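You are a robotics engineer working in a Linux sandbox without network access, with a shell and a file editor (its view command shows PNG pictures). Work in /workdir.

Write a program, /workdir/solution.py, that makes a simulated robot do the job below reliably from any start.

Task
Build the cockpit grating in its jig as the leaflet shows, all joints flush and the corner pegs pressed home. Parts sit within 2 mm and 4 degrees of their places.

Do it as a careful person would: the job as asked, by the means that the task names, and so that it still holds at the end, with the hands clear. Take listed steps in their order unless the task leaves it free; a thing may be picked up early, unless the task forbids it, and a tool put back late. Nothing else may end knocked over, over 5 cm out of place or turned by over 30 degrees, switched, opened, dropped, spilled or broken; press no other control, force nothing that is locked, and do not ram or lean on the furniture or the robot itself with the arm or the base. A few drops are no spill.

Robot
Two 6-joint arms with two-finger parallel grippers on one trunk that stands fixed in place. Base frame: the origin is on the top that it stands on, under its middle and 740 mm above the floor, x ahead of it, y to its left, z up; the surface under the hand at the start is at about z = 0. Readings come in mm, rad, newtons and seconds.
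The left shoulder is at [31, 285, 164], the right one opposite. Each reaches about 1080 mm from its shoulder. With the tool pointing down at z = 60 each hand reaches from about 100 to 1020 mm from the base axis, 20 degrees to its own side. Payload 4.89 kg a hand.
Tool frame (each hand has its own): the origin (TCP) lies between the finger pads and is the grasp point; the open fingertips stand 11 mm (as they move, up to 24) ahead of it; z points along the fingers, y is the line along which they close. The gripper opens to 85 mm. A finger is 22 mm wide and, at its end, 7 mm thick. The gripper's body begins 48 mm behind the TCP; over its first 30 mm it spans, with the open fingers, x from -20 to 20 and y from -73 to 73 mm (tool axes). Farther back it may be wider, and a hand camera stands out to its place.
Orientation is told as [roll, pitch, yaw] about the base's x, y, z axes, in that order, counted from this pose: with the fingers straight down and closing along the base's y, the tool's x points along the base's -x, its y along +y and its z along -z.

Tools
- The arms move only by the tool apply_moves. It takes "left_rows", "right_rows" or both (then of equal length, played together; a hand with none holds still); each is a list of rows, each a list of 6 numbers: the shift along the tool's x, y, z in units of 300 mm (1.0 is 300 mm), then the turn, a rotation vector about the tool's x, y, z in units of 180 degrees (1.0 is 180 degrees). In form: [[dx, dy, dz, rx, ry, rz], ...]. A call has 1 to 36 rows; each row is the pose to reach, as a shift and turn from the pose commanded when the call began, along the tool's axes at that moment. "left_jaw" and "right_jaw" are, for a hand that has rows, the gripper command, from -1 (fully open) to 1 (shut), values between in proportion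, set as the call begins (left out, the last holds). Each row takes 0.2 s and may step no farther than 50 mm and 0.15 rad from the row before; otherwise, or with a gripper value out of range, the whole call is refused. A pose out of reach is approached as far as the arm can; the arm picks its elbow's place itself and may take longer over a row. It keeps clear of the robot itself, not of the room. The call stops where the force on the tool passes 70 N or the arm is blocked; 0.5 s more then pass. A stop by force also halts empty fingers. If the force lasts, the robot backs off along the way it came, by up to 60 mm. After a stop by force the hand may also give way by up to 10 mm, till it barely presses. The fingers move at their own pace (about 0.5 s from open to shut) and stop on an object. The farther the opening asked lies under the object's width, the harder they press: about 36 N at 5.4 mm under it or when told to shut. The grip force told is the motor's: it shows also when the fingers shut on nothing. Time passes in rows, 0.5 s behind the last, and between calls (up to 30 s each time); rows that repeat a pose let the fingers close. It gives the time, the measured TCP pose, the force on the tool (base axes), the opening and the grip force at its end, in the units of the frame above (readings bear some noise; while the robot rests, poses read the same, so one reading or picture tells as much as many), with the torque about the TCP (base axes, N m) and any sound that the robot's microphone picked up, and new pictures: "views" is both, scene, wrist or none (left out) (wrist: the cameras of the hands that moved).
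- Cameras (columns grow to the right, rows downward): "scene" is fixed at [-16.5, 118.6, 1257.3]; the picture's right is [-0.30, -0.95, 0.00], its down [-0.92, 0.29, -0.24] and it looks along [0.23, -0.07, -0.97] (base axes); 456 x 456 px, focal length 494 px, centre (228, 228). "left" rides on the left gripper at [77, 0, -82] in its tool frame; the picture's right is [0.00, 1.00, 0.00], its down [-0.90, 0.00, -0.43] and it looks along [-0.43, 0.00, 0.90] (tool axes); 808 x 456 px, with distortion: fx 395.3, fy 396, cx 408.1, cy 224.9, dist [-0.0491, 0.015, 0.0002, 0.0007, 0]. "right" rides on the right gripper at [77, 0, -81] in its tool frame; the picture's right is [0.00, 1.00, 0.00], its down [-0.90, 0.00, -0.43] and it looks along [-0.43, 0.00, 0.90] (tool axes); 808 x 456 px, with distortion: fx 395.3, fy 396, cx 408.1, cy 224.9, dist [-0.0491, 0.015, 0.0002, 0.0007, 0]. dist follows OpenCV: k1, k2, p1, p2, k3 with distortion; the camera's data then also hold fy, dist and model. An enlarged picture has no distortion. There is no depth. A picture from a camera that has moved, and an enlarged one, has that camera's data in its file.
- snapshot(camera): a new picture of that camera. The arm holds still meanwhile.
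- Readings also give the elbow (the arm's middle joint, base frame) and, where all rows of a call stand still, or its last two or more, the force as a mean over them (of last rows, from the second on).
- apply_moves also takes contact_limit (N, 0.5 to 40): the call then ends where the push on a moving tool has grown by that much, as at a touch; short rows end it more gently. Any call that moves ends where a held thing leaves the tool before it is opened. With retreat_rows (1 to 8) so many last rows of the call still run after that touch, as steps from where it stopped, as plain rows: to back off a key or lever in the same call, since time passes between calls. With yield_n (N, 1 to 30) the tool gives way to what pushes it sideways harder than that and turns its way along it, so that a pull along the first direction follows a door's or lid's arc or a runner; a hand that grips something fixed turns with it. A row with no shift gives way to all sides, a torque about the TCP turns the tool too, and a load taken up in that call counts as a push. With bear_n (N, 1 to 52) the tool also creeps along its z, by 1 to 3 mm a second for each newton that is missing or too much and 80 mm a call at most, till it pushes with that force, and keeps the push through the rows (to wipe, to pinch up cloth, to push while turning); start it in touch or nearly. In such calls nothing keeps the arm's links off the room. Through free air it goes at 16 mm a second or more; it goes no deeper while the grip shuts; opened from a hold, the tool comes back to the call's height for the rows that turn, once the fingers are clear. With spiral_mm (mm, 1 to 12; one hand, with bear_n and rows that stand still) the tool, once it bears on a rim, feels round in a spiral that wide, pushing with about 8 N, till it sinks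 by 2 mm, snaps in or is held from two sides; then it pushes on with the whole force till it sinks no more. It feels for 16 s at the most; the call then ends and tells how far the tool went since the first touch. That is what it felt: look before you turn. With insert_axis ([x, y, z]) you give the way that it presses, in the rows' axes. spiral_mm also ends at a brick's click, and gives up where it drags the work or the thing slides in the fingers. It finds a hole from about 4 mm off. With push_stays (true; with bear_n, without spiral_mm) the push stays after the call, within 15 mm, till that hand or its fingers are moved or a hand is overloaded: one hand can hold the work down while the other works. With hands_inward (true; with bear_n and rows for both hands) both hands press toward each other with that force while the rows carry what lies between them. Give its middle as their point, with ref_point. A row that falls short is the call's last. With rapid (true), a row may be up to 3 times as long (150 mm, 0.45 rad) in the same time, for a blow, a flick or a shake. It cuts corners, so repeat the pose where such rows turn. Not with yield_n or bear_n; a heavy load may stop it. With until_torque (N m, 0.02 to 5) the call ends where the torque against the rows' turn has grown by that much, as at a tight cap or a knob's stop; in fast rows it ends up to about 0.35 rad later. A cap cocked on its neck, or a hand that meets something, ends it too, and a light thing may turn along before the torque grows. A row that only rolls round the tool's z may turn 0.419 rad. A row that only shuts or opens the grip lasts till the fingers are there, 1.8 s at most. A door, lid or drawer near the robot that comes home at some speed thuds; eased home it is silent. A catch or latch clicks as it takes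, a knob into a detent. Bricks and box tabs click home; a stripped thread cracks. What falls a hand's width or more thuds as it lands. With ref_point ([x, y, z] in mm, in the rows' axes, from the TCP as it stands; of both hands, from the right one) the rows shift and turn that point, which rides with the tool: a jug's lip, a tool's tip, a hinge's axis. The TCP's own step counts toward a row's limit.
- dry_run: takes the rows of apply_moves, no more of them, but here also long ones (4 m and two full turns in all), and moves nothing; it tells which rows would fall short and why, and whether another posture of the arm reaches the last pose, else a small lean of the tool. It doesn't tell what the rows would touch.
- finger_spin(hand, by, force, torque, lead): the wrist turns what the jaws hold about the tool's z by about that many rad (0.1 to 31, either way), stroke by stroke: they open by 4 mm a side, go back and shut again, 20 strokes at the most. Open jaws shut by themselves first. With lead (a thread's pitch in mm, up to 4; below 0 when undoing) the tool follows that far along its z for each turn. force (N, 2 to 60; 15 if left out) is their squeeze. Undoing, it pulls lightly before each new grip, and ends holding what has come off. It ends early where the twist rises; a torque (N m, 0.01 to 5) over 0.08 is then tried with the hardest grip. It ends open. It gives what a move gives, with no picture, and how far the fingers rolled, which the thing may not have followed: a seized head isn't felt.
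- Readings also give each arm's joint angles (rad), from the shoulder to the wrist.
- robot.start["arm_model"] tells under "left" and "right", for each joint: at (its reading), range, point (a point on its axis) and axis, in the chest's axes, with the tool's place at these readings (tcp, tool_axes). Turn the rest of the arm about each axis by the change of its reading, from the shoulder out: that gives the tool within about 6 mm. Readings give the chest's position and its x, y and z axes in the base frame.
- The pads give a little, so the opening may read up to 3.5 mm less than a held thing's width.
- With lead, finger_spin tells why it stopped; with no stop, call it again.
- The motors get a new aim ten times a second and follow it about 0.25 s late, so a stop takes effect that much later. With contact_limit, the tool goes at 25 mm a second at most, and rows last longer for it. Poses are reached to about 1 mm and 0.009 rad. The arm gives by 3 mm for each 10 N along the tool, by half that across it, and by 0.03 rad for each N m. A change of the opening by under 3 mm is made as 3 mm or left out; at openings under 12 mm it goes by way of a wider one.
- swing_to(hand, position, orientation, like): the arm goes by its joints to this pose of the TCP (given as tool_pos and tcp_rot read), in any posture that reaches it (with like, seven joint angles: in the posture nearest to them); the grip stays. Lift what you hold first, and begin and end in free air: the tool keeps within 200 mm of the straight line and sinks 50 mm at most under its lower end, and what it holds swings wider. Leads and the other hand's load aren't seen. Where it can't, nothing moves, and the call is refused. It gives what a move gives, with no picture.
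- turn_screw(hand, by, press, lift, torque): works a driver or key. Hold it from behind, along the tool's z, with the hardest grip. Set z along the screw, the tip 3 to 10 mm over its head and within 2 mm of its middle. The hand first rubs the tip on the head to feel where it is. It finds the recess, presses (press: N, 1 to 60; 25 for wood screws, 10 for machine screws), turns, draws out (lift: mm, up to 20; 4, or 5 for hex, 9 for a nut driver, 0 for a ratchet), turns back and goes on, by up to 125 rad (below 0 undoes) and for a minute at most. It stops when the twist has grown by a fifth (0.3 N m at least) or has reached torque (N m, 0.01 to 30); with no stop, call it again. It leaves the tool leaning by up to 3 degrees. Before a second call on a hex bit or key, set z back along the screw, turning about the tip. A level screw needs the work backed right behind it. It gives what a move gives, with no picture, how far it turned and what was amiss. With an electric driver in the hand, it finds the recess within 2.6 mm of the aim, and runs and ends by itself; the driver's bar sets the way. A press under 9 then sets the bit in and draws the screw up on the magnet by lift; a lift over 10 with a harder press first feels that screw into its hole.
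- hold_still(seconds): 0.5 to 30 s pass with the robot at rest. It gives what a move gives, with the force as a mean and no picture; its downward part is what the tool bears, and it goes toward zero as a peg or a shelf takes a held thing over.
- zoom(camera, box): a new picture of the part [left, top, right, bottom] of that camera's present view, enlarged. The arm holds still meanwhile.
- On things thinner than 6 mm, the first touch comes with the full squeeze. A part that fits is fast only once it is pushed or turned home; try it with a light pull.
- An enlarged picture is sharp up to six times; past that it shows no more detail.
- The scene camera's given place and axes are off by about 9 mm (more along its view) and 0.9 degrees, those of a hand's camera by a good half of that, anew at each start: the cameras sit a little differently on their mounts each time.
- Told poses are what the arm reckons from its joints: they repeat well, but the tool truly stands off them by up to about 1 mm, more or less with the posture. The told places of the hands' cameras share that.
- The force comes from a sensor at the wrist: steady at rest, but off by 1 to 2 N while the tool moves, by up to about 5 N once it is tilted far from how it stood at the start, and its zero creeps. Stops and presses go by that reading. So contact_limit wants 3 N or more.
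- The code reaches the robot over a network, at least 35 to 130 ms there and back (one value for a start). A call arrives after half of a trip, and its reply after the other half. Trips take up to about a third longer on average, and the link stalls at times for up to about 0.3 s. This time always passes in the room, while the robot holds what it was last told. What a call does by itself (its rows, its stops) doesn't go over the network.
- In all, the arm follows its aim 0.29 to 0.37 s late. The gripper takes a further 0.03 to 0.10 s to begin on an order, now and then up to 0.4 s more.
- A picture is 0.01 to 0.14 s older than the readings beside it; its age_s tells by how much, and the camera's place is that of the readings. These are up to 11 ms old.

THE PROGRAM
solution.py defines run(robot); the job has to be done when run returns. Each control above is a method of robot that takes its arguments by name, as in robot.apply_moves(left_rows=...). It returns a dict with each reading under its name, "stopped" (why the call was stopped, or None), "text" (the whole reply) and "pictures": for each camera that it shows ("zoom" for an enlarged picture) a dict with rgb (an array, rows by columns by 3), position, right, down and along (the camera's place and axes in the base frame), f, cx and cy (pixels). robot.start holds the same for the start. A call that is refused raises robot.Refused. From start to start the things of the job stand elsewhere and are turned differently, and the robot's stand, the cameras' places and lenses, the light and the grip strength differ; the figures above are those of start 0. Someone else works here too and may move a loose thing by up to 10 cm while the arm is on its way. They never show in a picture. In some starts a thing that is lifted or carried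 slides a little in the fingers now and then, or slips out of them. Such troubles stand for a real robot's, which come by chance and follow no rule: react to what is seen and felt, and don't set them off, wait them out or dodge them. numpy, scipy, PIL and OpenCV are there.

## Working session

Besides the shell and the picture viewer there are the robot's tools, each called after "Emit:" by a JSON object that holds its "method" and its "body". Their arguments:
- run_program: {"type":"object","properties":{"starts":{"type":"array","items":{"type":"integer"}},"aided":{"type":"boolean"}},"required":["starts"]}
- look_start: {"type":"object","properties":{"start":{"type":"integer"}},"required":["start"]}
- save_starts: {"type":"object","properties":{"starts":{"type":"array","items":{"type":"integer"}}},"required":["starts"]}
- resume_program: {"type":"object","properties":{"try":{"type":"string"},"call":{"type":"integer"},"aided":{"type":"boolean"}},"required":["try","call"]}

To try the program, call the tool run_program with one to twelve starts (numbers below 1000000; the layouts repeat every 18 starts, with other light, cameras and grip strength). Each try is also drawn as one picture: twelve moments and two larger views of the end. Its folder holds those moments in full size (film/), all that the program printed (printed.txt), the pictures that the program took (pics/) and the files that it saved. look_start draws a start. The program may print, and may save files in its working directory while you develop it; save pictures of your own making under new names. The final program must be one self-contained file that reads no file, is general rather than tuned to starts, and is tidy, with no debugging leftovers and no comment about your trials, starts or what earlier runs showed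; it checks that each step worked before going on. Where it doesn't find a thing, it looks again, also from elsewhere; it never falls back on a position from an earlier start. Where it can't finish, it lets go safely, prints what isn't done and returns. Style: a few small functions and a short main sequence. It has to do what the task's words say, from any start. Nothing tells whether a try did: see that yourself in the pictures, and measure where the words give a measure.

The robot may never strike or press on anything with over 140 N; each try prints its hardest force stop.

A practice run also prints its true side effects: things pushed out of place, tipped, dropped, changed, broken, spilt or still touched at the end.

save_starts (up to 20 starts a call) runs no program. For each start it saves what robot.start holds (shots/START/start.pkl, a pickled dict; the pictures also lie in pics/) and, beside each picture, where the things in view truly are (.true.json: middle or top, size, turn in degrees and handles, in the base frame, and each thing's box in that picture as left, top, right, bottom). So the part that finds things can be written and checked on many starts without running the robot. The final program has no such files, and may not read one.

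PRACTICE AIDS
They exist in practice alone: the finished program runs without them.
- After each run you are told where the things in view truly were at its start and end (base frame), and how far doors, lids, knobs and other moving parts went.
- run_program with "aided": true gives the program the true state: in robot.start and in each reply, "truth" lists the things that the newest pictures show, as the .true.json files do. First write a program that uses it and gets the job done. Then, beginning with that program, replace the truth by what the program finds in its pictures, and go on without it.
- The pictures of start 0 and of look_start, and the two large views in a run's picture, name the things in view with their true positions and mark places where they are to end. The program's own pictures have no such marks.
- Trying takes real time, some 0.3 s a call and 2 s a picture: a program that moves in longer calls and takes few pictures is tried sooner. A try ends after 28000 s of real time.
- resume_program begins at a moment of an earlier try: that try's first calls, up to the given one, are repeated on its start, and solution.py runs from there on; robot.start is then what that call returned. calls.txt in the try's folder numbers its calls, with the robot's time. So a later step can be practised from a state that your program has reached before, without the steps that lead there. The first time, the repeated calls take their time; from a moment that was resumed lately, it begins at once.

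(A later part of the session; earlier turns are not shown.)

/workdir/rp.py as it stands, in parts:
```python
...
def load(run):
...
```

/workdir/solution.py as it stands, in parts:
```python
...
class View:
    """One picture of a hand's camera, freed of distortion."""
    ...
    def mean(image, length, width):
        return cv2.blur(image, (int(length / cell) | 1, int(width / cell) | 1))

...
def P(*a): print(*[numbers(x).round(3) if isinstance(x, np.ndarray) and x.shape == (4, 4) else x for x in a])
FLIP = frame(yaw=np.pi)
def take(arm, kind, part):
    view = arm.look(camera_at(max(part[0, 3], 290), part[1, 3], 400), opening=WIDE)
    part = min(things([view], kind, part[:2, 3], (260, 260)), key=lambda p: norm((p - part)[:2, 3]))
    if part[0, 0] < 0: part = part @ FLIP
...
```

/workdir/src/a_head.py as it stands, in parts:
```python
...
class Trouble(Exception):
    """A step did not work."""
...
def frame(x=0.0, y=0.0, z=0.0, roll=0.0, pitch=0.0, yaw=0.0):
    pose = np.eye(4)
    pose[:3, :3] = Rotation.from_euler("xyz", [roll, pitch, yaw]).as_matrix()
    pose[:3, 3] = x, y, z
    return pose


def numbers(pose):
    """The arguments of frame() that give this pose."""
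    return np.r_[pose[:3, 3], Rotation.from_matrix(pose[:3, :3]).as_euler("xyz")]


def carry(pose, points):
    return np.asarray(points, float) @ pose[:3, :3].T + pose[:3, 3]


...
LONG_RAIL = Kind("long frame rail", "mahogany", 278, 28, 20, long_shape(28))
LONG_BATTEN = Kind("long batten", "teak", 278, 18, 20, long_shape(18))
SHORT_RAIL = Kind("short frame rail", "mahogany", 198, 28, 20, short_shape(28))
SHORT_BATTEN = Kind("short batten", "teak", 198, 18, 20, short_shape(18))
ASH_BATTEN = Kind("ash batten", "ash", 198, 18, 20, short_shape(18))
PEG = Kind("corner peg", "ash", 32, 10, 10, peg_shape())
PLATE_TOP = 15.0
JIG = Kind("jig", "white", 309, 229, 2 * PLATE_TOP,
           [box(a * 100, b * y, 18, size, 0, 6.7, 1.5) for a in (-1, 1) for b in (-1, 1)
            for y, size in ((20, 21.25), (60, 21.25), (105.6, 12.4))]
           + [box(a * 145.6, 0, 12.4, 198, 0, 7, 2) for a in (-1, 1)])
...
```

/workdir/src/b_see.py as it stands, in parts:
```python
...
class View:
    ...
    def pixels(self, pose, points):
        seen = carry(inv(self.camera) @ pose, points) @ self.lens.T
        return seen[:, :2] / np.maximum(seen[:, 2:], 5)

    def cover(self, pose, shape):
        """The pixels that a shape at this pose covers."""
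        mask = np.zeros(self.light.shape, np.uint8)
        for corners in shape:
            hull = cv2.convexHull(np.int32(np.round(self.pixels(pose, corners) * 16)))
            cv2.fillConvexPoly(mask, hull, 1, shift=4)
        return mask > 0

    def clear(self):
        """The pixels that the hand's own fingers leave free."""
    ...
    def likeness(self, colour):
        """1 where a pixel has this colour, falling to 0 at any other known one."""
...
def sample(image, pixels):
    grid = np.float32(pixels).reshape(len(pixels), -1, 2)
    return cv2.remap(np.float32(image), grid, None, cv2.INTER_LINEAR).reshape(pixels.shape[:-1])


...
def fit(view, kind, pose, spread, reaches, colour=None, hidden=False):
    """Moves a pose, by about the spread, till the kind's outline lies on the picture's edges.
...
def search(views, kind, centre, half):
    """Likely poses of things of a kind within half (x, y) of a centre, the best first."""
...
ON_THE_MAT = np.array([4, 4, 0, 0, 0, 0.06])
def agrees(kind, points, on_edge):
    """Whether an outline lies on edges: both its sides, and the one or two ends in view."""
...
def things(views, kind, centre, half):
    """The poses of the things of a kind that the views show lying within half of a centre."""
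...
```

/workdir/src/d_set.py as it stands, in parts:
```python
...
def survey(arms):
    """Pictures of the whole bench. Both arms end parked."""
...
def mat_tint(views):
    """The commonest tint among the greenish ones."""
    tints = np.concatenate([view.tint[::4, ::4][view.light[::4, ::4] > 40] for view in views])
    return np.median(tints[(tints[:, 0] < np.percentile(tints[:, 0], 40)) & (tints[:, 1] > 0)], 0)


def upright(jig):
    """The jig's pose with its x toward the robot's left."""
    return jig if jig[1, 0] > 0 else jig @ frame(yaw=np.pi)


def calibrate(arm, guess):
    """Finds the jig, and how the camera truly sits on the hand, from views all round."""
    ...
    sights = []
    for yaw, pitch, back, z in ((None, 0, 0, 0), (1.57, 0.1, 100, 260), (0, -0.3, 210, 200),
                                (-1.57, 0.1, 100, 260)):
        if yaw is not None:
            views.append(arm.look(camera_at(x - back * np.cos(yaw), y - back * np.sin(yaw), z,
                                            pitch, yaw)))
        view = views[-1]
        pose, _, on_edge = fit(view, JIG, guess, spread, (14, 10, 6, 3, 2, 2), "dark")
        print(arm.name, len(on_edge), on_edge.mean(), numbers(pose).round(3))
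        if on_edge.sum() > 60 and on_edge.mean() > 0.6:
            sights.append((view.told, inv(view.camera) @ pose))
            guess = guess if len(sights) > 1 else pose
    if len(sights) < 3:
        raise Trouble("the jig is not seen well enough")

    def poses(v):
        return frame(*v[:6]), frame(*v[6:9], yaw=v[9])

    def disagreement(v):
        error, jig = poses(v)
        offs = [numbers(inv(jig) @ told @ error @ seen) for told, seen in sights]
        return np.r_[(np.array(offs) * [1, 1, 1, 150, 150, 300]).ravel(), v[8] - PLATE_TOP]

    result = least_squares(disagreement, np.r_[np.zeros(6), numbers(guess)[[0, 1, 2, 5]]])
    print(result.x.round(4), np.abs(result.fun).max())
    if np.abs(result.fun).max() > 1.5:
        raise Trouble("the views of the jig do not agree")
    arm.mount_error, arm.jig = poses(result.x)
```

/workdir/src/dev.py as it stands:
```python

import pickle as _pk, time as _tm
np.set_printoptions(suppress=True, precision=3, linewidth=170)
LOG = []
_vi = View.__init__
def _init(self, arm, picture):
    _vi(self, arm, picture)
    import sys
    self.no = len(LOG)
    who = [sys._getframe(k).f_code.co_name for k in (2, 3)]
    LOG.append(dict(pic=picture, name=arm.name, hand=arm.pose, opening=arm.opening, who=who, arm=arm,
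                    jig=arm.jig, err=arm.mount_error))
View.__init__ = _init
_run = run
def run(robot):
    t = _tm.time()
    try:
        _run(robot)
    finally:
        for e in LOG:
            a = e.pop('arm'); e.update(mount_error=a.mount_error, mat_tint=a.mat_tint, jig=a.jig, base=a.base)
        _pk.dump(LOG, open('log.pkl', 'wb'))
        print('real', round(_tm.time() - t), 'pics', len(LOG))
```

Emit:
{"method": "run_program", "body": {"starts": [0]}}

```text
start 0: the program crashed; ended at 236 s after 138 calls; force stops 0; side effects: none; picture: runs/010_start0/film.png
truly, at the start (base frame, mm): long frame rail middle [436.0, 243.0, 10.0], turned -1.0 degrees; long frame rail middle [424.0, 316.0, 10.0], turned 177.0 degrees; long batten middle [334.0, 369.0, 10.0], turned 2.0 degrees; long batten middle [365.0, 440.0, 10.0], turned 5.0 degrees; short frame rail middle [217.0, 53.0, 10.0], turned -89.0 degrees; short frame rail middle [336.0, -141.0, 10.0], turned -3.0 degrees; short batten middle [551.0, -37.0, 10.0], turned 87.0 degrees; ash batten middle [327.0, -219.0, 10.0], turned 17.0 degrees; short batten middle [96.0, -146.0, 10.0], turned 53.0 degrees; ash batten middle [259.0, -442.0, 10.0], turned 39.0 degrees; short batten middle [449.0, -441.0, 10.0], turned 37.0 degrees; corner peg middle [341.0, -296.0, 5.0], turned 104.0 degrees; corner peg middle [589.0, -209.0, 5.0], turned 51.0 degrees; corner peg middle [632.0, -248.0, 5.0], turned -88.0 degrees; corner peg middle [625.0, -289.0, 5.0], turned -132.0 degrees; leaflet middle [699.0, 74.0, 133.0], turned -93.0 degrees
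truly, at the end (base frame, mm): long frame rail middle [310.0, 50.0, 25.0], turned -90.0 degrees; long frame rail middle [480.0, 50.0, 25.0], turned 90.0 degrees; long batten middle [334.0, 369.0, 10.0], turned 2.0 degrees; long batten middle [435.0, 50.0, 25.0], turned 90.0 degrees; long batten middle [274.0, 573.0, 10.0], turned -144.0 degrees; short frame rail middle [217.0, 53.0, 10.0], turned -89.0 degrees; short frame rail middle [336.0, -141.0, 10.0], turned -3.0 degrees; short batten middle [551.0, -37.0, 10.0], turned 87.0 degrees; ash batten middle [327.0, -219.0, 10.0], turned 17.0 degrees; short batten middle [96.0, -146.0, 10.0], turned 53.0 degrees; ash batten middle [259.0, -442.0, 10.0], turned 39.0 degrees; short batten middle [449.0, -441.0, 10.0], turned 37.0 degrees; corner peg middle [341.0, -296.0, 5.0], turned 104.0 degrees; corner peg middle [589.0, -209.0, 5.0], turned 51.0 degrees; corner peg middle [632.0, -248.0, 5.0], turned -88.0 degrees; corner peg middle [625.0, -289.0, 5.0], turned -132.0 degrees
0.009 394.539  49.254  14.951   1.571] 0.43762850759209143
long frame rail [[423, 317, -3], [435, 243, -1]]
hover [ 0.662 -0.108  0.     0.     0.    -0.001] 1.0 True
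grip False [ 67.151   0.402 -26.733   0.004   0.002   0.001] 28.1 [-0.3 -0.1  1.5]
inhand [ 0.291 -0.581  0.443  0.002  0.006 -0.001] 1.0 True
jig [-0.137  0.231  0.055 -0.     0.     0.   ] 274 252
above [ 0.072 -0.218  9.45   0.001  0.001 -0.003]
sunk True [-0.1    0.161  1.79  -0.001 -0.004 -0.004] [0.1 0.3 1.1]
press 20 -0.2 -0.2 [ 0.4 -0.4  1.2]
press -100 -0.5 -0.5 [ 0.8 -0.2  1.4]
press 100 -0.4 -0.4 [ 0.3 -0.2  1.6]
hover [ 0.617  0.354  0.     0.     0.    -0.001] 1.0 True
grip False [ 66.465   0.652 -27.133   0.      0.002   0.002] 28.1 [-0.2  0.1  0.8]
inhand [ 0.562 -0.249  0.566 -0.     0.008  0.002] 1.0 True
jig [ 0.301  0.206  0.018 -0.001 -0.    -0.   ] 278 259
above [ 0.127 -0.181  9.606 -0.002  0.001 -0.004]
sunk True [ 0.275  0.307  0.571 -0.     0.003 -0.002] [ 0.1 -0.3  0.8]
press 20 -0.2 -0.2 [ 0.4 -0.4  1.8]
press -100 -0.5 -0.5 [ 0.9 -0.1  1. ]
press 100 -0.4 -0.4 [ 0.4 -0.5  1. ]
long batten [[363, 440, 5], [332, 369, 1], [272, 573, 35]]
hover [ 0.557 -0.305  0.     0.     0.    -0.   ] 0.99 True
grip True [ 67.279  -0.242 -40.535  -0.      0.002  -0.004] 18.0 [0.1 0.1 0.7]
inhand [ 1.571  0.56  -0.06   0.004  0.011 -0.005] 1.0 True
jig [ 0.146 -0.077 -0.199 -0.    -0.    -0.   ] 254 234
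above [ 0.53  -0.385 10.112 -0.001 -0.005  0.001]
sunk True [ 0.15  -0.286  0.873 -0.001 -0.003  0.001] [0.3 0.3 0.7]
press 20 -0.3 -0.3 [0.5 0.2 1.1]
press -100 -0.3 -0.3 [ 0.2 -0.2  1.5]
press 100 -0.5 -0.5 [0.4 0.  1.1]
real 102 pics 29
Traceback (most recent call last):
  File "solution.py", line 558, in run
    _run(robot)
    ~~~~^^^^^^^
  File "solution.py", line 538, in run
    put(arm, kind, arm.jig @ slot, take(arm, kind, part))
                                   ~~~~^^^^^^^^^^^^^^^^^
  File "solution.py", line 472, in take
    view = arm.look(above(grip, 120), above(grip, 40), opening=kind.width + 8)
  File "solution.py", line 396, in look
    self.go(*goals, **options)
    ~~~~~~~^^^^^^^^^^^^^^^^^^^
  File "solution.py", line 378, in go
    raise Trouble(f"the {self.name} arm was stopped: {stopped}")
<run_path>.Trouble: the left arm was stopped: it fell short
```

View /workdir/runs/010_start0/film.png

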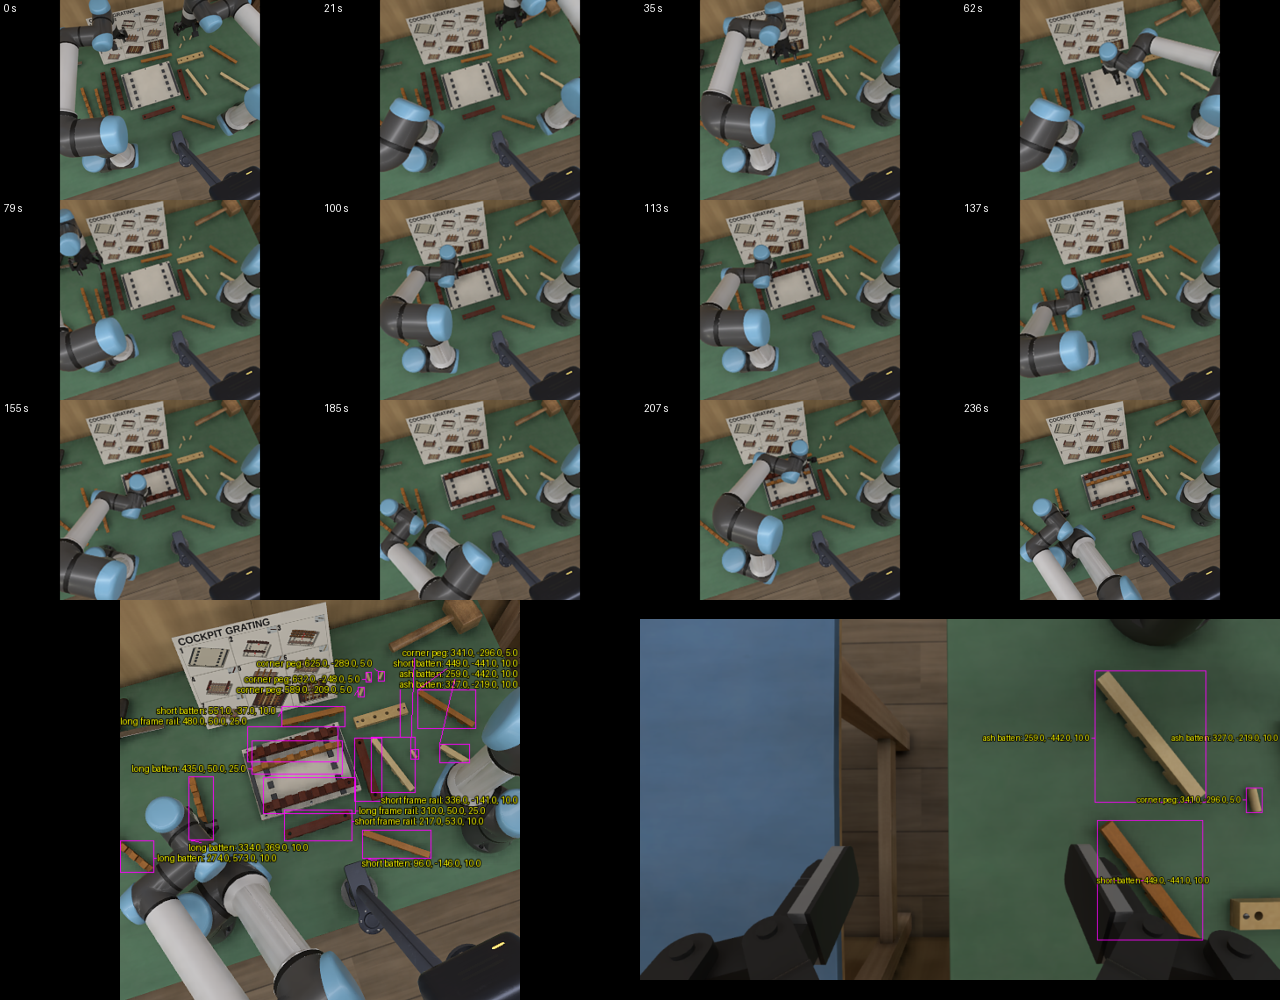

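```bash
cd /workdir && head -14 runs/010_start0/printed.txt; tail -32 runs/010_start0/calls.txt | cut -c1-260
```

```text
left 602 0.7408637873754153 [392.827  48.254  20.409  -0.002  -0.004   1.568]
left 618 0.8495145631067961 [396.704  47.718  19.65    0.004  -0.006   1.569]
left 543 0.7974217311233885 [389.764  47.852  18.019  -0.002  -0.003   1.57 ]
left 533 0.8217636022514071 [391.599  53.301  19.413  -0.      0.003   1.569]
[  3.207   1.977   5.143   0.003  -0.003  -0.001 394.095  50.51   15.098   1.569] 0.41764848408463173
right 578 0.7439446366782007 [392.182  49.159   5.508  -0.001  -0.008   1.579]
right 599 0.8547579298831386 [394.706  50.099   5.032   0.006  -0.006   1.581]
right 530 0.7773584905660378 [399.042  48.976   5.802  -0.002   0.      1.582]
right 584 0.8476027397260274 [394.108  48.607   4.936  -0.001   0.004   1.581]
[  2.424   3.542  -9.633   0.003  -0.007   0.009 394.539  49.254  14.951   1.571] 0.43762850759209143
long frame rail [[423, 317, -3], [435, 243, -1]]
hover [ 0.662 -0.108  0.     0.     0.    -0.001] 1.0 True
grip False [ 67.151   0.402 -26.733   0.004   0.002   0.001] 28.1 [-0.3 -0.1  1.5]
inhand [ 0.291 -0.581  0.443  0.002  0.006 -0.001] 1.0 True
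107 185.3 s snapshot
108 186.7 s apply_moves
109 188.2 s apply_moves
110 189.7 s apply_moves
111 191.1 s apply_moves
112 192.6 s apply_moves
113 196.9 s apply_moves
114 197.1 s snapshot
115 198.5 s apply_moves
116 199.8 s apply_moves
117 201.1 s apply_moves
118 202.8 s apply_moves
119 204.3 s apply_moves
120 205.7 s apply_moves
121 205.8 s snapshot
122 207.3 s apply_moves
123 209.1 s apply_moves
124 211.1 s apply_moves
125 212.7 s apply_moves
126 214.0 s apply_moves
127 215.7 s apply_moves
128 217.6 s apply_moves
129 219.2 s apply_moves
130 220.5 s apply_moves
131 222.7 s apply_moves
132 224.6 s apply_moves
133 226.1 s apply_moves
134 227.4 s apply_moves
135 229.0 s apply_moves
136 233.1 s apply_moves
137 233.2 s snapshot
138 235.5 s apply_moves
```

```bash
cd /workdir
cat > mk.sh <<'E'
#!/bin/bash
# mk.sh [extra files]: solution.py = src/[a-m]_*.py + extras ; mk.sh -f : final (no #D lines, no extras)
cd /workdir
if [ "$1" = "-f" ]; then cat src/[a-m]_*.py | grep -v '#D$' > solution.py
else cat src/[a-m]_*.py "$@" > solution.py; fi
python3 -m py_compile solution.py
E
cat > src/c_arm.py <<'E'


# ---------------------------------------------------------------- moving

DOWN = 0.44  # the hand's pitch at which its camera looks straight down
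CAMERA = np.array([-77.0, 0.0, 82.0])
WRIST_OFFSET = 133.0  # how far the wrist stands beside the plane of the arm
WIDE = 85.0


def reach_of_tips(opening):
    """How far the fingertips stand ahead of the TCP."""
    return float(np.interp(opening, [0, 20, 30, 40, 60, 85], [24.1, 24.1, 23.6, 22.6, 19, 10.8]))


def above(pose, height):
    return frame(z=height) @ pose


def camera_at(x, y, z, pitch=DOWN, yaw=0.0):
    """The pose of a hand whose camera is at this place."""
    return frame(x, y, z, 0, pitch, yaw) @ frame(*-CAMERA)


class Arm:
    def __init__(self, robot, name):
        self.robot, self.name = robot, name
        self.base = np.array(robot.start["arm_model"][name]["point"][0][:2])
        self.side = np.sign(self.base[1])
        self.read(robot.start)
        self.aim, self.parking = self.pose, camera_at(330, self.side * 680, 400)
        self.mount_error, self.mat_tint, self.jig = np.eye(4), None, None

    def read(self, reply):
        self.pose = frame(*reply[self.name + "_tool_pos"], *reply[self.name + "_tcp_rot"])
        self.opening = reply[self.name + "_grip_width"]
        self.force = np.array(reply[self.name + "_contact_force"])  #D

    def unwound(self, pose):
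        """A pose's numbers, with the yaw counted within the range of the wrist."""
        *rest, yaw = numbers(pose)
        x, y = pose[:2, 3] - self.base
        heading = np.arctan2(y, x) + self.side * np.arcsin(min(1, WRIST_OFFSET / np.hypot(x, y)))
        return np.r_[rest, heading + (yaw - heading + np.pi) % (2 * np.pi) - np.pi]

    def path(self, goals, step, turn=0.11):
        """Poses from the present aim through the goals, a row apart."""
        poses, here = [], self.unwound(self.aim)
        for goal in map(self.unwound, goals):
            count = int(max(norm((goal - here)[:3]) / step, norm((goal - here)[3:]) / turn)) + 1
            poses += [frame(*p) for p in np.linspace(here, goal, count + 1)[1:]]
            here = goal
        return poses

    def rows(self, poses):
        steps = [inv(self.aim) @ pose for pose in poses]
        flip = np.array([-1, 1, -1])
        return {self.name + "_rows": [
            [*map(float, flip * s[:3, 3] / 300),
             *map(float, flip * Rotation.from_matrix(s[:3, :3]).as_rotvec() / np.pi)]
            for s in steps]}

    def reaches(self, *goals):
        """Whether the arm could go through these goals."""
        try:
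            reply = self.robot.dry_run(**self.rows(self.path(goals, 400, 0.8)))
        except self.robot.Refused as refusal:
            P("refused", refusal)  #D
            return False
        if "every row is in reach" not in reply["text"]: P("  dry", self.name, reply["text"][:260])  #D
        return "every row is in reach" in reply["text"]

    def move(self, *goals, step=45, opening=None, **options):
        """Goes through the goals. Gives why it stopped on the way, or None."""
        poses = self.path(goals or [self.aim], step)
        poses += poses[-1:] * 2
        if opening is not None:
            options[self.name + "_jaw"] = float(np.clip(1 - opening / 42.6, -1, 1))
        while poses:
            leg, poses = poses[:24], poses[24:]
            reply = self.robot.apply_moves(**self.rows(leg), **options)
            self.read(reply)
            self.text = reply["text"]  #D
            if reply["stopped"] or "bear_n" in options:
                self.aim = self.pose
                return reply["stopped"]
            self.aim = leg[-1] @ frame(*0.25 * numbers(inv(leg[-1]) @ self.pose))
            if norm((self.pose - leg[-1])[:3, 3]) > 6:
                self.aim = self.pose
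                return "it fell short"
        return None

    def go(self, *goals, **options):
        """A move through free air."""
        stopped = self.move(*goals, **options)
        if stopped:
            raise Trouble(f"the {self.name} arm was stopped: {stopped}")

    def trim(self, goal):
        """Goes to a goal as closely as the arm's steps allow."""
        self.go(goal)
        for _ in range(3):
            off = self.unwound(goal) - self.unwound(self.pose)
            off *= np.abs(off) > [0.6, 0.6, 0.7, 0.006, 0.006, 0.005]
            if not off.any():
                break
            self.go(frame(*numbers(self.aim) + off))

    def sink(self, depth, force=5):
        """Goes straight down till it touches. Gives whether it did."""
        return bool(self.move(above(self.aim, -depth), step=4, contact_limit=force))

    def look(self, *goals, **options):
        if goals:
            self.go(*goals, **options)
        return View(self, self.robot.snapshot(camera=self.name)["pictures"][self.name])

    def aloft(self, pose=None):
        """A pose, or the present one, raised to where the hand travels clear of everything."""
        pose = self.aim if pose is None else pose
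        return above(pose, max(0, 200 - pose[2, 3]))

    def park(self):
        if norm(self.aim - self.parking) > 5:
            self.go(self.aloft(), self.parking, opening=WIDE)
E
python3 - <<'E'
s=open('/workdir/src/a_head.py').read()
s=s.replace('''def carry(pose''','''FLIP = frame(yaw=np.pi)


def carry(pose''')
open('/workdir/src/a_head.py','w').write(s)
s=open('/workdir/src/d_set.py').read()
s=s.replace("        print(arm.name, len(on_edge), on_edge.mean(), numbers(pose).round(3))\n","")
s=s.replace("    print(result.x.round(4), np.abs(result.fun).max())\n","    P('cal', arm.name, len(sights), result.x[:3].round(1), result.x[6:].round(2), np.abs(result.fun).max().round(2))  #D\n")
s=s.replace("jig @ frame(yaw=np.pi)","jig @ FLIP")
open('/workdir/src/d_set.py','w').write(s)
s=open('/workdir/src/dev.py').read()
s=s.replace("LOG = []\n","""LOG = []
_OUT = open('dbg.txt', 'w')
def P(*a):
    print(*[(numbers(x) * [1, 1, 1, 57.3, 57.3, 57.3]).round(1) if isinstance(x, np.ndarray) and x.shape == (4, 4)
            else round(float(x), 2) if isinstance(x, (float, np.floating)) else x for x in a], file=_OUT, flush=True)
""")
open('/workdir/src/dev.py','w').write(s)
E
cat > src/e_bar.py <<'E'


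# ---------------------------------------------------------------- taking and placing

CARRY_HEIGHT = 50.0  # of a carried part's underside
PEG_PITCH = -0.42  # a lying peg is taken aslant, so that the hand can stand it up
HOLE_SIDES = np.radians([90, -90, 120, -120, 60, -60])


def holds(arm, kind):
    """Poses of a part in the hand, the best first. Its near end is in the camera's view."""
    if kind is PEG:
        corner = frame(-11, 0, -reach_of_tips(kind.width), pitch=-PEG_PITCH)
        return [corner @ frame(kind.length / 2 - 3, 0, -1)]
    depth = 12 if kind.length > 200 else 6
    to_camera = 75 - (frame(pitch=-DOWN) @ np.r_[0, arm.mount_error[1:3, 3] * 0, 0])[0]
    return [frame(kind.length / 2 - end, 0, depth - kind.height - reach_of_tips(kind.width))
            for end in (to_camera, 55, 35, 13)]
E
echo
```

```text
(no output)
```

```bash
cd /workdir && cat > src/e_bar.py <<'E'


# ---------------------------------------------------------------- taking a part

CARRY_HEIGHT = 50.0  # of a carried part's underside
PEG_PITCH = -0.42  # a lying peg is taken aslant, so that the hand can stand it up
IN_THE_HAND = np.array([5, 0.5, 1, 0.005, 0.03, 0.008])

Plan = namedtuple("Plan", "arm part held slot")


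def holds(kind):
    """Poses of a part in the hand, the best first. Its near end is in the camera's view."""
    tips = reach_of_tips(kind.width)
    if kind is PEG:
        return [frame(-11, 0, -tips, pitch=-PEG_PITCH) @ frame(kind.length / 2 - 3, 0, -1)]
    depth = 15 if kind.length > 200 else 6
    return [frame(kind.length / 2 - end, 0, depth - kind.height - tips) for end in (68, 39, 13)]


def settings(arm, kind, place, part):
    """The poses in which a part can sit at its place in the jig, the handiest first."""
    slot = arm.jig @ place
    if kind is not PEG:
        return sorted([slot, slot @ FLIP], key=lambda s: -s[:3, 0] @ part[:3, 0])
    outward = np.arctan2(*(slot[:2, 3] - arm.base)[::-1])
    yaws = [yaw for yaw in np.radians([90, -90, 120, -120]) if np.cos(yaw - outward) > -0.3]
    return [frame(*slot[:3, 3], 0, np.pi / 2, yaw) @ frame(-kind.length / 2, 0, -kind.height / 2)
            for yaw in yaws]


def route(plan):
    """The hand's poses that carry the part from where it lies to over its place."""
    lifted = above(plan.part, max(10, CARRY_HEIGHT - plan.part[2, 3]))
    abreast = frame(x=plan.arm.jig[0, 3] - lifted[0, 3]) @ lifted
    over = above(plan.slot, CARRY_HEIGHT - PLATE_TOP)
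    return [pose @ inv(plan.held) for pose in (lifted, abreast, over)]


def crowding(view, kind, part, held):
    """The share of the fingers' landing places in which a view shows no bare mat."""
    spots = np.array([(x - held[0, 3], side * (kind.width / 2 + y), kind.height / 2)
                      for x in range(-12, 13, 4) for y in range(3, 14, 2) for side in (-1, 1)])
    taken = (view.likeness("mat") < 0.5) & ~view.cover(part, kind.shape) & view.clear()
    return sample(taken, view.pixels(part, spots)).mean()


def use(arms, arm):
    """Gives an arm the bench to itself."""
    for other in arms:
        if other is not arm:
            other.park()
    return arm


def choose(arms, view, kind, part, place, shunned):
    """The best plan within reach. It grips away from the shunned spots, where that failed."""
    def cost(plan):
        grip = plan.part @ inv(plan.held)
        return (20 * crowding(view, kind, plan.part, plan.held) + abs(plan.held[0, 3]) / 40
                + (plan.arm is not view.arm) / 2 + abs(numbers(grip)[5]) / 20
                + 3 * sum(norm((grip - spot)[:2, 3]) < 6 for spot in shunned))

    plans = [Plan(arm, pose, held, slot) for arm in arms for pose in (part, part @ FLIP)
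             for held in holds(kind) for slot in settings(arm, kind, place, pose)]
    for plan in sorted(plans, key=cost):
        arm, grip = use(arms, plan.arm), plan.part @ inv(plan.held)
        if arm.reaches(arm.aloft(), arm.aloft(grip), grip, *route(plan), plan.slot @ inv(plan.held)):
            P(" plan", arm.name, plan.part, plan.held[0, 3], "crowd", crowding(view, kind, plan.part, plan.held), "slot yaw", numbers(plan.slot @ inv(plan.held))[5])  #D
            return plan
    raise Trouble("neither arm reaches it")


def take(plan, kind):
    """Grips the part. Gives the plan with the part's pose and hold as they came out."""
    arm, grip = plan.arm, plan.part @ inv(plan.held)
    view = arm.look(arm.aloft(), arm.aloft(grip), above(grip, 45), opening=kind.width + 8)
    part, points, on_edge = fit(view, kind, plan.part, ON_THE_MAT, (12, 6, 3, 2))
    P(" hover", inv(plan.part) @ part, on_edge.mean())  #D
    if not agrees(kind, points, on_edge):
        raise Trouble("it is no longer where it was seen")
    grip = part @ inv(plan.held)
    arm.trim(above(grip, 18 if kind.length > 200 else 11))
    t = arm.sink(arm.pose[2, 3] - grip[2, 3], 6)
    held = inv(arm.pose) @ part
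    P(" sunk", t, inv(plan.held) @ held)  #D
    if arm.pose[2, 3] - grip[2, 3] > (10 if kind.length > 200 else 2):
        raise Trouble("the fingers find no room beside it")
    arm.go(opening=0)
    arm.go()
    P(" grip", arm.opening, arm.force)  #D
    if not kind.width - 3.5 < arm.opening < kind.width + 1.2:
        raise Trouble("the fingers did not close on it")
    held = frame(held[0, 3], 0, held[2, 3], pitch=numbers(held)[4])
    return plan._replace(part=arm.pose @ held, held=held)


def bring(plan, kind):
    """Carries the part to just over its place. Gives the hand's pose that would seat it."""
    arm = plan.arm
    near = above(plan.slot, 28 if kind is PEG else 24)
    if kind.length == 198:
        near = near @ frame(x=-12)
    view = arm.look(*route(plan), near @ inv(plan.held), step=35)
    part, points, on_edge = fit(view, kind, arm.pose @ plan.held, IN_THE_HAND, (30, 12, 5, 3, 2))
    held = inv(arm.pose) @ part
    P(" inhand", inv(plan.held) @ held, on_edge.mean(), agrees(kind, points, on_edge), arm.opening)  #D
    return plan.slot @ inv(held)


# ---------------------------------------------------------------- building

def lay(plan, kind):
    """Sets a bar into its slot and lets it go."""
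    arm, seat = plan.arm, bring(plan, kind)
    arm.go(above(seat, 24))
    arm.trim(above(seat, 13 if kind.length < 200 else 10))
    P(" above", inv(seat) @ arm.pose)  #D
    t = arm.sink(14)
    P(" laid", t, inv(seat) @ arm.pose, arm.force)  #D
    arm.go(opening=kind.width + 7)
    arm.go(above(arm.aim, 35))


def stick(plan, kind):
    """Starts a peg in its hole and lets it go."""
    arm, seat = plan.arm, bring(plan, kind)
    arm.trim(above(seat, 23))
    P(" above", seat[:3, 3] - arm.pose[:3, 3], inv(seat) @ arm.pose)  #D
    t = arm.sink(11, 8)
    P(" stuck", t, arm.pose[:3, 3] - seat[:3, 3], arm.force)  #D
    arm.look()  #D
    arm.go(opening=kind.width + 10)
    arm.go(above(arm.aim, 45))


def press(arm, kind, place):
    """Presses a part home with the shut fingers."""
    yaw = numbers(arm.aim)[5]
    for x in ((0,) if kind is PEG else (20, -100, 100) if kind.length > 200 else (0, -75, 75)):
        spot = (arm.jig @ place @ frame(x, 0, 32 if kind is PEG else 20))[:3, 3]
        top = frame(*spot, yaw=yaw) @ frame(z=reach_of_tips(0))
        arm.go(above(top, 18), opening=0)
        arm.sink(24)  #D
        z = arm.pose[2, 3] - top[2, 3]  #D
        arm.sink(20, 15)  #D
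        z2 = arm.pose[2, 3] - top[2, 3]  #D
        arm.sink(20, 35)
        P(" press", x, z, z2, arm.pose[2, 3] - top[2, 3])  #D
        arm.go(above(top, 18))


def sight(arms, kind, hint):
    """Looks from above for the part of a kind that lies nearest to a hint."""
    x, y = hint[:2, 3]
    arm = use(arms, min(arms, key=lambda a: norm(a.base - [x, y])))
    view = arm.look(arm.aloft(), camera_at(np.clip(x, 290, 560), y, 400), opening=WIDE)
    found = things([view], kind, (x, y), (260, 260))
    if not found:
        raise Trouble("it is not where it was seen")
    return view, min(found, key=lambda pose: norm((pose - hint)[:2, 3]))


ACROSS = np.pi / 2
STEPS = ([(LONG_RAIL, frame(0, y)) for y in (-85, 85)]
         + [(LONG_BATTEN, frame(0, y)) for y in (-40, 0, 40)]
         + [(SHORT_RAIL, frame(x, yaw=ACROSS)) for x in (125, -125)]
         + [(SHORT_BATTEN, frame(x, yaw=ACROSS)) for x in (80, 0, -80)]
         + [(ASH_BATTEN, frame(x, yaw=ACROSS)) for x in (40, -40)]
         + [(PEG, frame(x, y)) for x in (125, -125) for y in (-85, 85)])


def run(robot):
    arms = [Arm(robot, "left"), Arm(robot, "right")]
    for arm in arms:
        arm.go(frame(min(arm.pose[0, 3], 500), arm.side * max(arm.side * arm.pose[1, 3], 100), 330))
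    arms[1].park()
    views = survey(arms)
    for arm in arms:
        arm.mat_tint = mat_tint([v for v in views if v.arm is arm])
    jigs = search(views, JIG, (380, 0), (300, 600))
    for arm in arms:
        calibrate(use(arms, arm), upright(jigs[0]) @ frame(z=PLATE_TOP))
    hints = {}
    for kind, place in STEPS:
        if kind.name not in hints:
            hints[kind.name] = things(views, kind, (360, 0), (400, 950))
        P(kind.name, place, len(hints[kind.name]))  #D
        view, part = sight(arms, kind, hints[kind.name].pop(0))
        plan = take(choose(arms, view, kind, part, place, []), kind)
        (stick if kind is PEG else lay)(plan, kind)
        press(plan.arm, kind, place)
    plan.arm.look(plan.arm.aloft(), camera_at(*plan.arm.jig[:2, 3] + [30, 0], 300), opening=WIDE)
E
rm src/x_exp.py; ./mk.sh src/dev.py && echo ok
```

```text
ok
```

Emit:
{"method": "run_program", "body": {"starts": [0]}}

```text
start 0: the program crashed; ended at 198 s after 132 calls; force stops 0; side effects: none; picture: runs/011_start0/film.png
truly, at the start (base frame, mm): long frame rail middle [436.0, 243.0, 10.0], turned -1.0 degrees; long frame rail middle [424.0, 316.0, 10.0], turned 177.0 degrees; long batten middle [334.0, 369.0, 10.0], turned 2.0 degrees; long batten middle [365.0, 440.0, 10.0], turned 5.0 degrees; short frame rail middle [217.0, 53.0, 10.0], turned -89.0 degrees; short frame rail middle [336.0, -141.0, 10.0], turned -3.0 degrees; short batten middle [551.0, -37.0, 10.0], turned 87.0 degrees; ash batten middle [327.0, -219.0, 10.0], turned 17.0 degrees; short batten middle [96.0, -146.0, 10.0], turned 53.0 degrees; ash batten middle [259.0, -442.0, 10.0], turned 39.0 degrees; short batten middle [449.0, -441.0, 10.0], turned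 37.0 degrees; corner peg middle [341.0, -296.0, 5.0], turned 104.0 degrees; corner peg middle [589.0, -209.0, 5.0], turned 51.0 degrees; corner peg middle [632.0, -248.0, 5.0], turned -88.0 degrees; corner peg middle [625.0, -289.0, 5.0], turned -132.0 degrees; leaflet middle [699.0, 74.0, 133.0], turned -93.0 degrees
truly, at the end (base frame, mm): long frame rail middle [310.0, 50.0, 25.0], turned -90.0 degrees; long frame rail middle [480.0, 50.0, 25.0], turned 90.0 degrees; long batten middle [334.0, 369.0, 10.0], turned 2.0 degrees; long batten middle [365.0, 440.0, 10.0], turned 5.0 degrees; long batten middle [274.0, 573.0, 10.0], turned -144.0 degrees; short frame rail middle [217.0, 53.0, 10.0], turned -89.0 degrees; short frame rail middle [336.0, -141.0, 10.0], turned -3.0 degrees; short batten middle [551.0, -37.0, 10.0], turned 87.0 degrees; ash batten middle [327.0, -219.0, 10.0], turned 17.0 degrees; short batten middle [96.0, -146.0, 10.0], turned 53.0 degrees; ash batten middle [259.0, -442.0, 10.0], turned 39.0 degrees; short batten middle [449.0, -441.0, 10.0], turned 37.0 degrees; corner peg middle [341.0, -296.0, 5.0], turned 104.0 degrees; corner peg middle [589.0, -209.0, 5.0], turned 51.0 degrees; corner peg middle [632.0, -248.0, 5.0], turned -88.0 degrees; corner peg middle [625.0, -289.0, 5.0], turned -132.0 degrees
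real 90 pics 23
Traceback (most recent call last):
  File "solution.py", line 703, in run
    _run(robot)
    ~~~~^^^^^^^
  File "solution.py", line 678, in run
    plan = take(choose(arms, view, kind, part, place, []), kind)
                ~~~~~~^^^^^^^^^^^^^^^^^^^^^^^^^^^^^^^^^^^
  File "solution.py", line 559, in choose
    raise Trouble("neither arm reaches it")
<run_path>.Trouble: neither arm reaches it
```

```bash
cd /workdir && head -45 runs/011_start0/dbg.txt | cut -c1-330; python3 -c "
import pickle;d=pickle.load(open('shots/0/start.pkl','rb'));print(d['arm_model']['left'])"
```

```text
cal left 4 [3.1 1.9 5.2] [394.08  50.54  15.12   1.57] 0.46
cal right 4 [ 2.3  3.5 -9.6] [394.4   49.28  14.92   1.57] 0.44
long frame rail [  0. -85.   0.   0.   0.   0.] 2
 plan left [423.2 316.9   0.    0.    0.   -3.4] 71.0 crowd 0.0 slot yaw -1.57
 hover [ 0.5 -0.1  0.   0.   0.  -0. ] 0.99
 sunk False [ 0.2 -0.4 -0.2 -0.  -0.2  0.1]
 grip 28.1 [-0.5 -0.1  0.3]
 inhand [-0.1 -0.6  0.5  0.1  0.3 -0. ] 0.94 True 28.1
 above [-0.3  0.4 10.3  0.3  0.2  0.1]
 laid True [-0.1  0.6  1.   0.2  0.3 -0. ] [ 0.4 -0.7  0.6]
 press 20 -0.42 -0.42 -0.42
 press -100 -0.42 -0.42 -0.42
 press 100 -0.52 -0.52 -0.52
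long frame rail [ 0. 85.  0.  0.  0.  0.] 1
 plan left [435.3 243.4   0.    0.    0.   -0.9] 71.0 crowd 0.0 slot yaw -1.57
 hover [ 0.6 -0.1  0.   0.   0.  -0. ] 1.0
 sunk False [ 0.1 -0.   0.2  0.1 -0.1  0. ]
 grip 28.1 [-0.3  0.1 -0.1]
 inhand [ 0.4 -0.6  0.5  0.1  0.2 -0. ] 0.97 True 28.1
 above [ 0.2 -0.2  9.6 -0.1 -0.1  0.3]
 laid True [ 0.2  0.3  0.8 -0.1 -0.1  0.2] [0.2 0.8 0.9]
 press 20 -0.62 -0.62 -0.62
 press -100 -0.52 -0.52 -0.52
 press 100 -0.32 -0.32 -0.32
long batten [  0. -40.   0.   0.   0.   0.] 3
  dry left left hand would fall short: row 3 (row 3: the arm would meet the robot's body; short by 16.0 mm and 0.0 rad; another posture of the arm reaches the last pose)
  dry left left hand would fall short: row 3 (row 3: the arm would meet the robot's body; short by 16.0 mm and 0.0 rad; another posture of the arm reaches the last pose)
  dry left left hand would fall short: row 6, 7, 8, 9, 10 (row 6: joint 6 at its end (1 is at the shoulder); short by 2.0 mm and 0.384 rad; another posture of the arm reaches the last pose)
  dry left left hand would fall short: row 6, 7, 8, 9, 10 (row 6: joint 6 at its end (1 is at the shoulder); short by 2.0 mm and 0.384 rad; another posture of the arm reaches the last pose)
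  dry right right hand would fall short: row 4, 5, 6, 7, 8, 9, 10 (row 4: the arm would meet the other arm; short by 111.0 mm and 0.035 rad; another posture of the arm reaches the last pose)
  dry right right hand would fall short: row 4, 5, 6, 7, 8, 9, 10, 11 (row 4: the arm would meet the other arm; short by 111.0 mm and 0.035 rad; another posture of the arm reaches the last pose)
  dry right right hand would fall short: row 6, 7, 8, 9, 10, 11 (row 6: joint 3 at its end (1 is at the shoulder); short by 159.0 mm and 3.91 rad; another posture of the arm reaches the last pose)
  dry right right hand would fall short: row 6, 7, 8, 9, 10 (row 6: joint 3 at its end (1 is at the shoulder); short by 159.0 mm and 3.91 rad; another posture of the arm reaches the last pose)
  dry left left hand would fall short: row 2, 3, 4 (row 2: the arm would meet the robot's body; short by 3.0 mm and 0.0 rad; another posture of the arm reaches the last pose)
  dry left left hand would fall short: row 2, 3, 4 (row 2: the arm would meet the robot's body; short by 3.0 mm and 0.0 rad; another posture of the arm reaches the last pose)
  dry left left hand would fall short: row 6, 7, 8, 9, 10 (row 6: joint 6 at its end (1 is at the shoulder); short by 2.0 mm and 0.367 rad; another posture of the arm reaches the last pose)
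  dry left left hand would fall short: row 6, 7, 8, 9, 10 (row 6: joint 6 at its end (1 is at the shoulder); short by 2.0 mm and 0.367 rad; another posture of the arm reaches the last pose)
  dry right right hand would fall short: row 4, 5, 6, 7, 8 (row 4: the arm would meet the other arm; short by 156.0 mm and 0.052 rad; another posture of the arm reaches the last pose)
  dry right right hand would fall short: row 4, 5, 6, 7, 8, 9, 10 (row 4: the arm would meet the other arm; short by 156.0 mm and 0.052 rad; another posture of the arm reaches the last pose)
  dry right right hand would fall short: row 6, 7, 8, 9, 10, 11 (row 6: joint 3 at its end (1 is at the shoulder); short by 171.0 mm and 4.206 rad; another posture of the arm reaches the last pose)
  dry right right hand would fall short: row 6, 7, 8, 9, 10 (row 6: joint 3 at its end (1 is at the shoulder); short by 171.0 mm and 4.206 rad; another posture of the arm reaches the last pose)
  dry left left hand would fall short: row 2, 3, 4, 5, 6, 7, 8 (row 2: the arm would meet the robot's body; short by 28.0 mm and 0.035 rad; another posture of the arm reaches the last pose)
  dry left left hand would fall short: row 2, 3, 4, 5, 6 (row 2: the arm would meet the robot's body; short by 28.0 mm and 0.035 rad; another posture of the arm reaches the last pose)
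  dry left left hand would fall short: row 6, 7, 8, 9, 10 (row 6: joint 6 at its end (1 is at the shoulder); short by 2.0 mm and 0.349 rad; another posture of the arm reaches the last pose)
  dry left left hand would fall short: row 6, 7, 8, 9, 10 (row 6: joint 6 at its end (1 is at the shoulder); short by 2.0 mm and 0.349 rad; another posture of the arm reaches the last pose)
{'at': [0.2145, 0.15359, 0.0, 1.57411, 1.72735, 1.57062, 0.21485], 'range': [[-2.96706, 2.96706], [-1.65806, 1.95477], [0.0, 0.0], [0.03491, 2.86234], [-1.15192, 4.76475], [-2.96706, 2.96706], [-3.05433, 3.05433]], 'point': [[60.0, 420.0, 0.0], [30.6, 285.2, 0.0], [30.6, 285.2, 0.0], [122.0, 399.3, 420.0], [500.4, 316.9, 358.8], [473.3, 192.8, 358.8], [571.0, 171.5, 258.8]], 'axis': [[0.0, 0.0, -1.0], [0.2129, 0.9771, 0.0], [0.0, 0.0, 0.0], [0.2129, 0.9771, 0.0], [-0.2129, -0.9771, 0.0], [0.9771, -0.2129, -0.0002], [0.0003, 0.0001, 1.0]], 'slides': [False, False, False, False, False, False, False], 'tcp': [571.0, 171.5, 116.7], 'tool_axes': [[-1.0, -0.0003, 0.0003], [-0.0003, 1.0, -0.0001], [-0.0003, -0.0001, -1.0]]}
```

```bash
cd /workdir && python3 - <<'E'
s=open('src/c_arm.py').read()
old=s[s.index("    def rows(self, poses):"):s.index("    def reaches(self")]
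new='''    def rows(self, poses):
        """The poses as rows: shifts and turns from the present aim, along the tool's axes."""
        rows = [np.zeros(6)]
        for step in inv(self.aim) @ poses:
            turn = Rotation.from_matrix(step[:3, :3]).as_rotvec() / np.pi
            if norm(turn - rows[-1][3:]) > 1:  # past half a turn
                turn *= 1 - 2 / norm(turn)
            rows.append(np.r_[step[:3, 3] / 300, turn])
        return {self.name + "_rows": (np.array(rows[1:]) * [-1, 1, -1, -1, 1, -1]).tolist()}

'''
s=s.replace(old,new)
s=s.replace('reply["text"][:260]','reply["text"][27:150]')
open('src/c_arm.py','w').write(s)
s=open('src/e_bar.py').read()
s=s.replace('''    return [frame(kind.length / 2 - end, 0, depth - kind.height - tips) for end in (68, 39, 13)]''',
'''    return [frame(kind.length / 2 - end, 0, depth - kind.height - tips)
            for end in (68, 39, kind.length - 38, 13)]''')
s=s.replace("Its near end is in the camera's view.","One of its ends is in the camera's view.")
open('src/e_bar.py','w').write(s)
E
./mk.sh src/dev.py && echo ok
```

```text
ok
```

Emit:
{"method": "run_program", "body": {"starts": [0]}}

```text
start 0: the program crashed; ended at 220 s after 120 calls; force stops 0; side effects: gr low is still touched; picture: runs/012_start0/film.png
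truly, at the start (base frame, mm): long frame rail middle [436.0, 243.0, 10.0], turned -1.0 degrees; long frame rail middle [424.0, 316.0, 10.0], turned 177.0 degrees; long batten middle [334.0, 369.0, 10.0], turned 2.0 degrees; long batten middle [365.0, 440.0, 10.0], turned 5.0 degrees; short frame rail middle [217.0, 53.0, 10.0], turned -89.0 degrees; short frame rail middle [336.0, -141.0, 10.0], turned -3.0 degrees; short batten middle [551.0, -37.0, 10.0], turned 87.0 degrees; ash batten middle [327.0, -219.0, 10.0], turned 17.0 degrees; short batten middle [96.0, -146.0, 10.0], turned 53.0 degrees; ash batten middle [259.0, -442.0, 10.0], turned 39.0 degrees; short batten middle [449.0, -441.0, 10.0], turned 37.0 degrees; corner peg middle [341.0, -296.0, 5.0], turned 104.0 degrees; corner peg middle [589.0, -209.0, 5.0], turned 51.0 degrees; corner peg middle [632.0, -248.0, 5.0], turned -88.0 degrees; corner peg middle [625.0, -289.0, 5.0], turned -132.0 degrees; leaflet middle [699.0, 74.0, 133.0], turned -93.0 degrees
truly, at the end (base frame, mm): long frame rail middle [310.0, 50.0, 25.0], turned -90.0 degrees; long frame rail middle [480.0, 50.0, 25.0], turned 90.0 degrees; long batten middle [334.0, 369.0, 10.0], turned 2.0 degrees; long batten middle [479.0, 71.0, 48.0], turned 126.0 degrees; long batten middle [274.0, 573.0, 10.0], turned -144.0 degrees; short frame rail middle [217.0, 53.0, 10.0], turned -89.0 degrees; short frame rail middle [336.0, -141.0, 10.0], turned -3.0 degrees; short batten middle [519.0, -115.0, 12.0], turned 90.0 degrees; ash batten middle [327.0, -219.0, 10.0], turned 17.0 degrees; short batten middle [96.0, -146.0, 10.0], turned 53.0 degrees; ash batten middle [259.0, -442.0, 10.0], turned 39.0 degrees; short batten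 middle [449.0, -441.0, 10.0], turned 37.0 degrees; corner peg middle [341.0, -296.0, 5.0], turned 104.0 degrees; corner peg middle [578.0, -223.0, 5.0], turned 51.0 degrees; corner peg middle [625.0, -405.0, 5.0], turned 83.0 degrees; corner peg middle [577.0, -352.0, 5.0], turned -127.0 degrees
real 96 pics 24
Traceback (most recent call last):
  File "solution.py", line 706, in run
    _run(robot)
    ~~~~^^^^^^^
  File "solution.py", line 682, in run
    (stick if kind is PEG else lay)(plan, kind)
    ~~~~~~~~~~~~~~~~~~~~~~~~~~~~~~~^^^^^^^^^^^^
  File "solution.py", line 606, in lay
    arm, seat = plan.arm, bring(plan, kind)
                          ~~~~~^^^^^^^^^^^^
  File "solution.py", line 595, in bring
    view = arm.look(*route(plan), near @ inv(plan.held), step=35)
  File "solution.py", line 421, in look
    self.go(*goals, **options)
    ~~~~~~~^^^^^^^^^^^^^^^^^^^
  File "solution.py", line 403, in go
    raise Trouble(f"the {self.name} arm was stopped: {stopped}")
<run_path>.Trouble: the left arm was stopped: it fell short
```

```bash
cd /workdir && tail -12 runs/012_start0/dbg.txt | cut -c1-330; tail -6 runs/012_start0/calls.txt
```

```text
 above [-0.  -0.3  9.9 -0.1  0.  -0.2]
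 laid True [ 0.3  0.3  0.8 -0.1 -0.1 -0.1] [ 0.3 -0.2  1. ]
 press 20 -0.61 -0.61 -0.61
 press -100 -0.31 -0.31 -0.41
 press 100 -0.31 -0.31 -0.41
long batten [  0. -40.   0.   0.   0.   0.] 3
  dry left  row 3 (row 3: the arm would meet the robot's body; short by 17.0 mm and 0.0 rad; another posture of the arm reaches the la
  dry left  row 3 (row 3: the arm would meet the robot's body; short by 17.0 mm and 0.0 rad; another posture of the arm reaches the la
 plan left [ 364.2  440.     0.     0.     0.  -174.7] 71.0 crowd 0.0 slot yaw -1.57
 hover [-0.2  0.1  0.   0.   0.  -0. ] 1.0
 sunk False [ 0.9 -0.5 -0.1  0.  -0.2 -0.2]
 grip 18.0 [ 0.5 -0.1  0.1]
115 203.7 s apply_moves
116 205.9 s apply_moves
117 207.4 s apply_moves
118 208.8 s apply_moves
119 214.3 s apply_moves
120 219.9 s apply_moves
```

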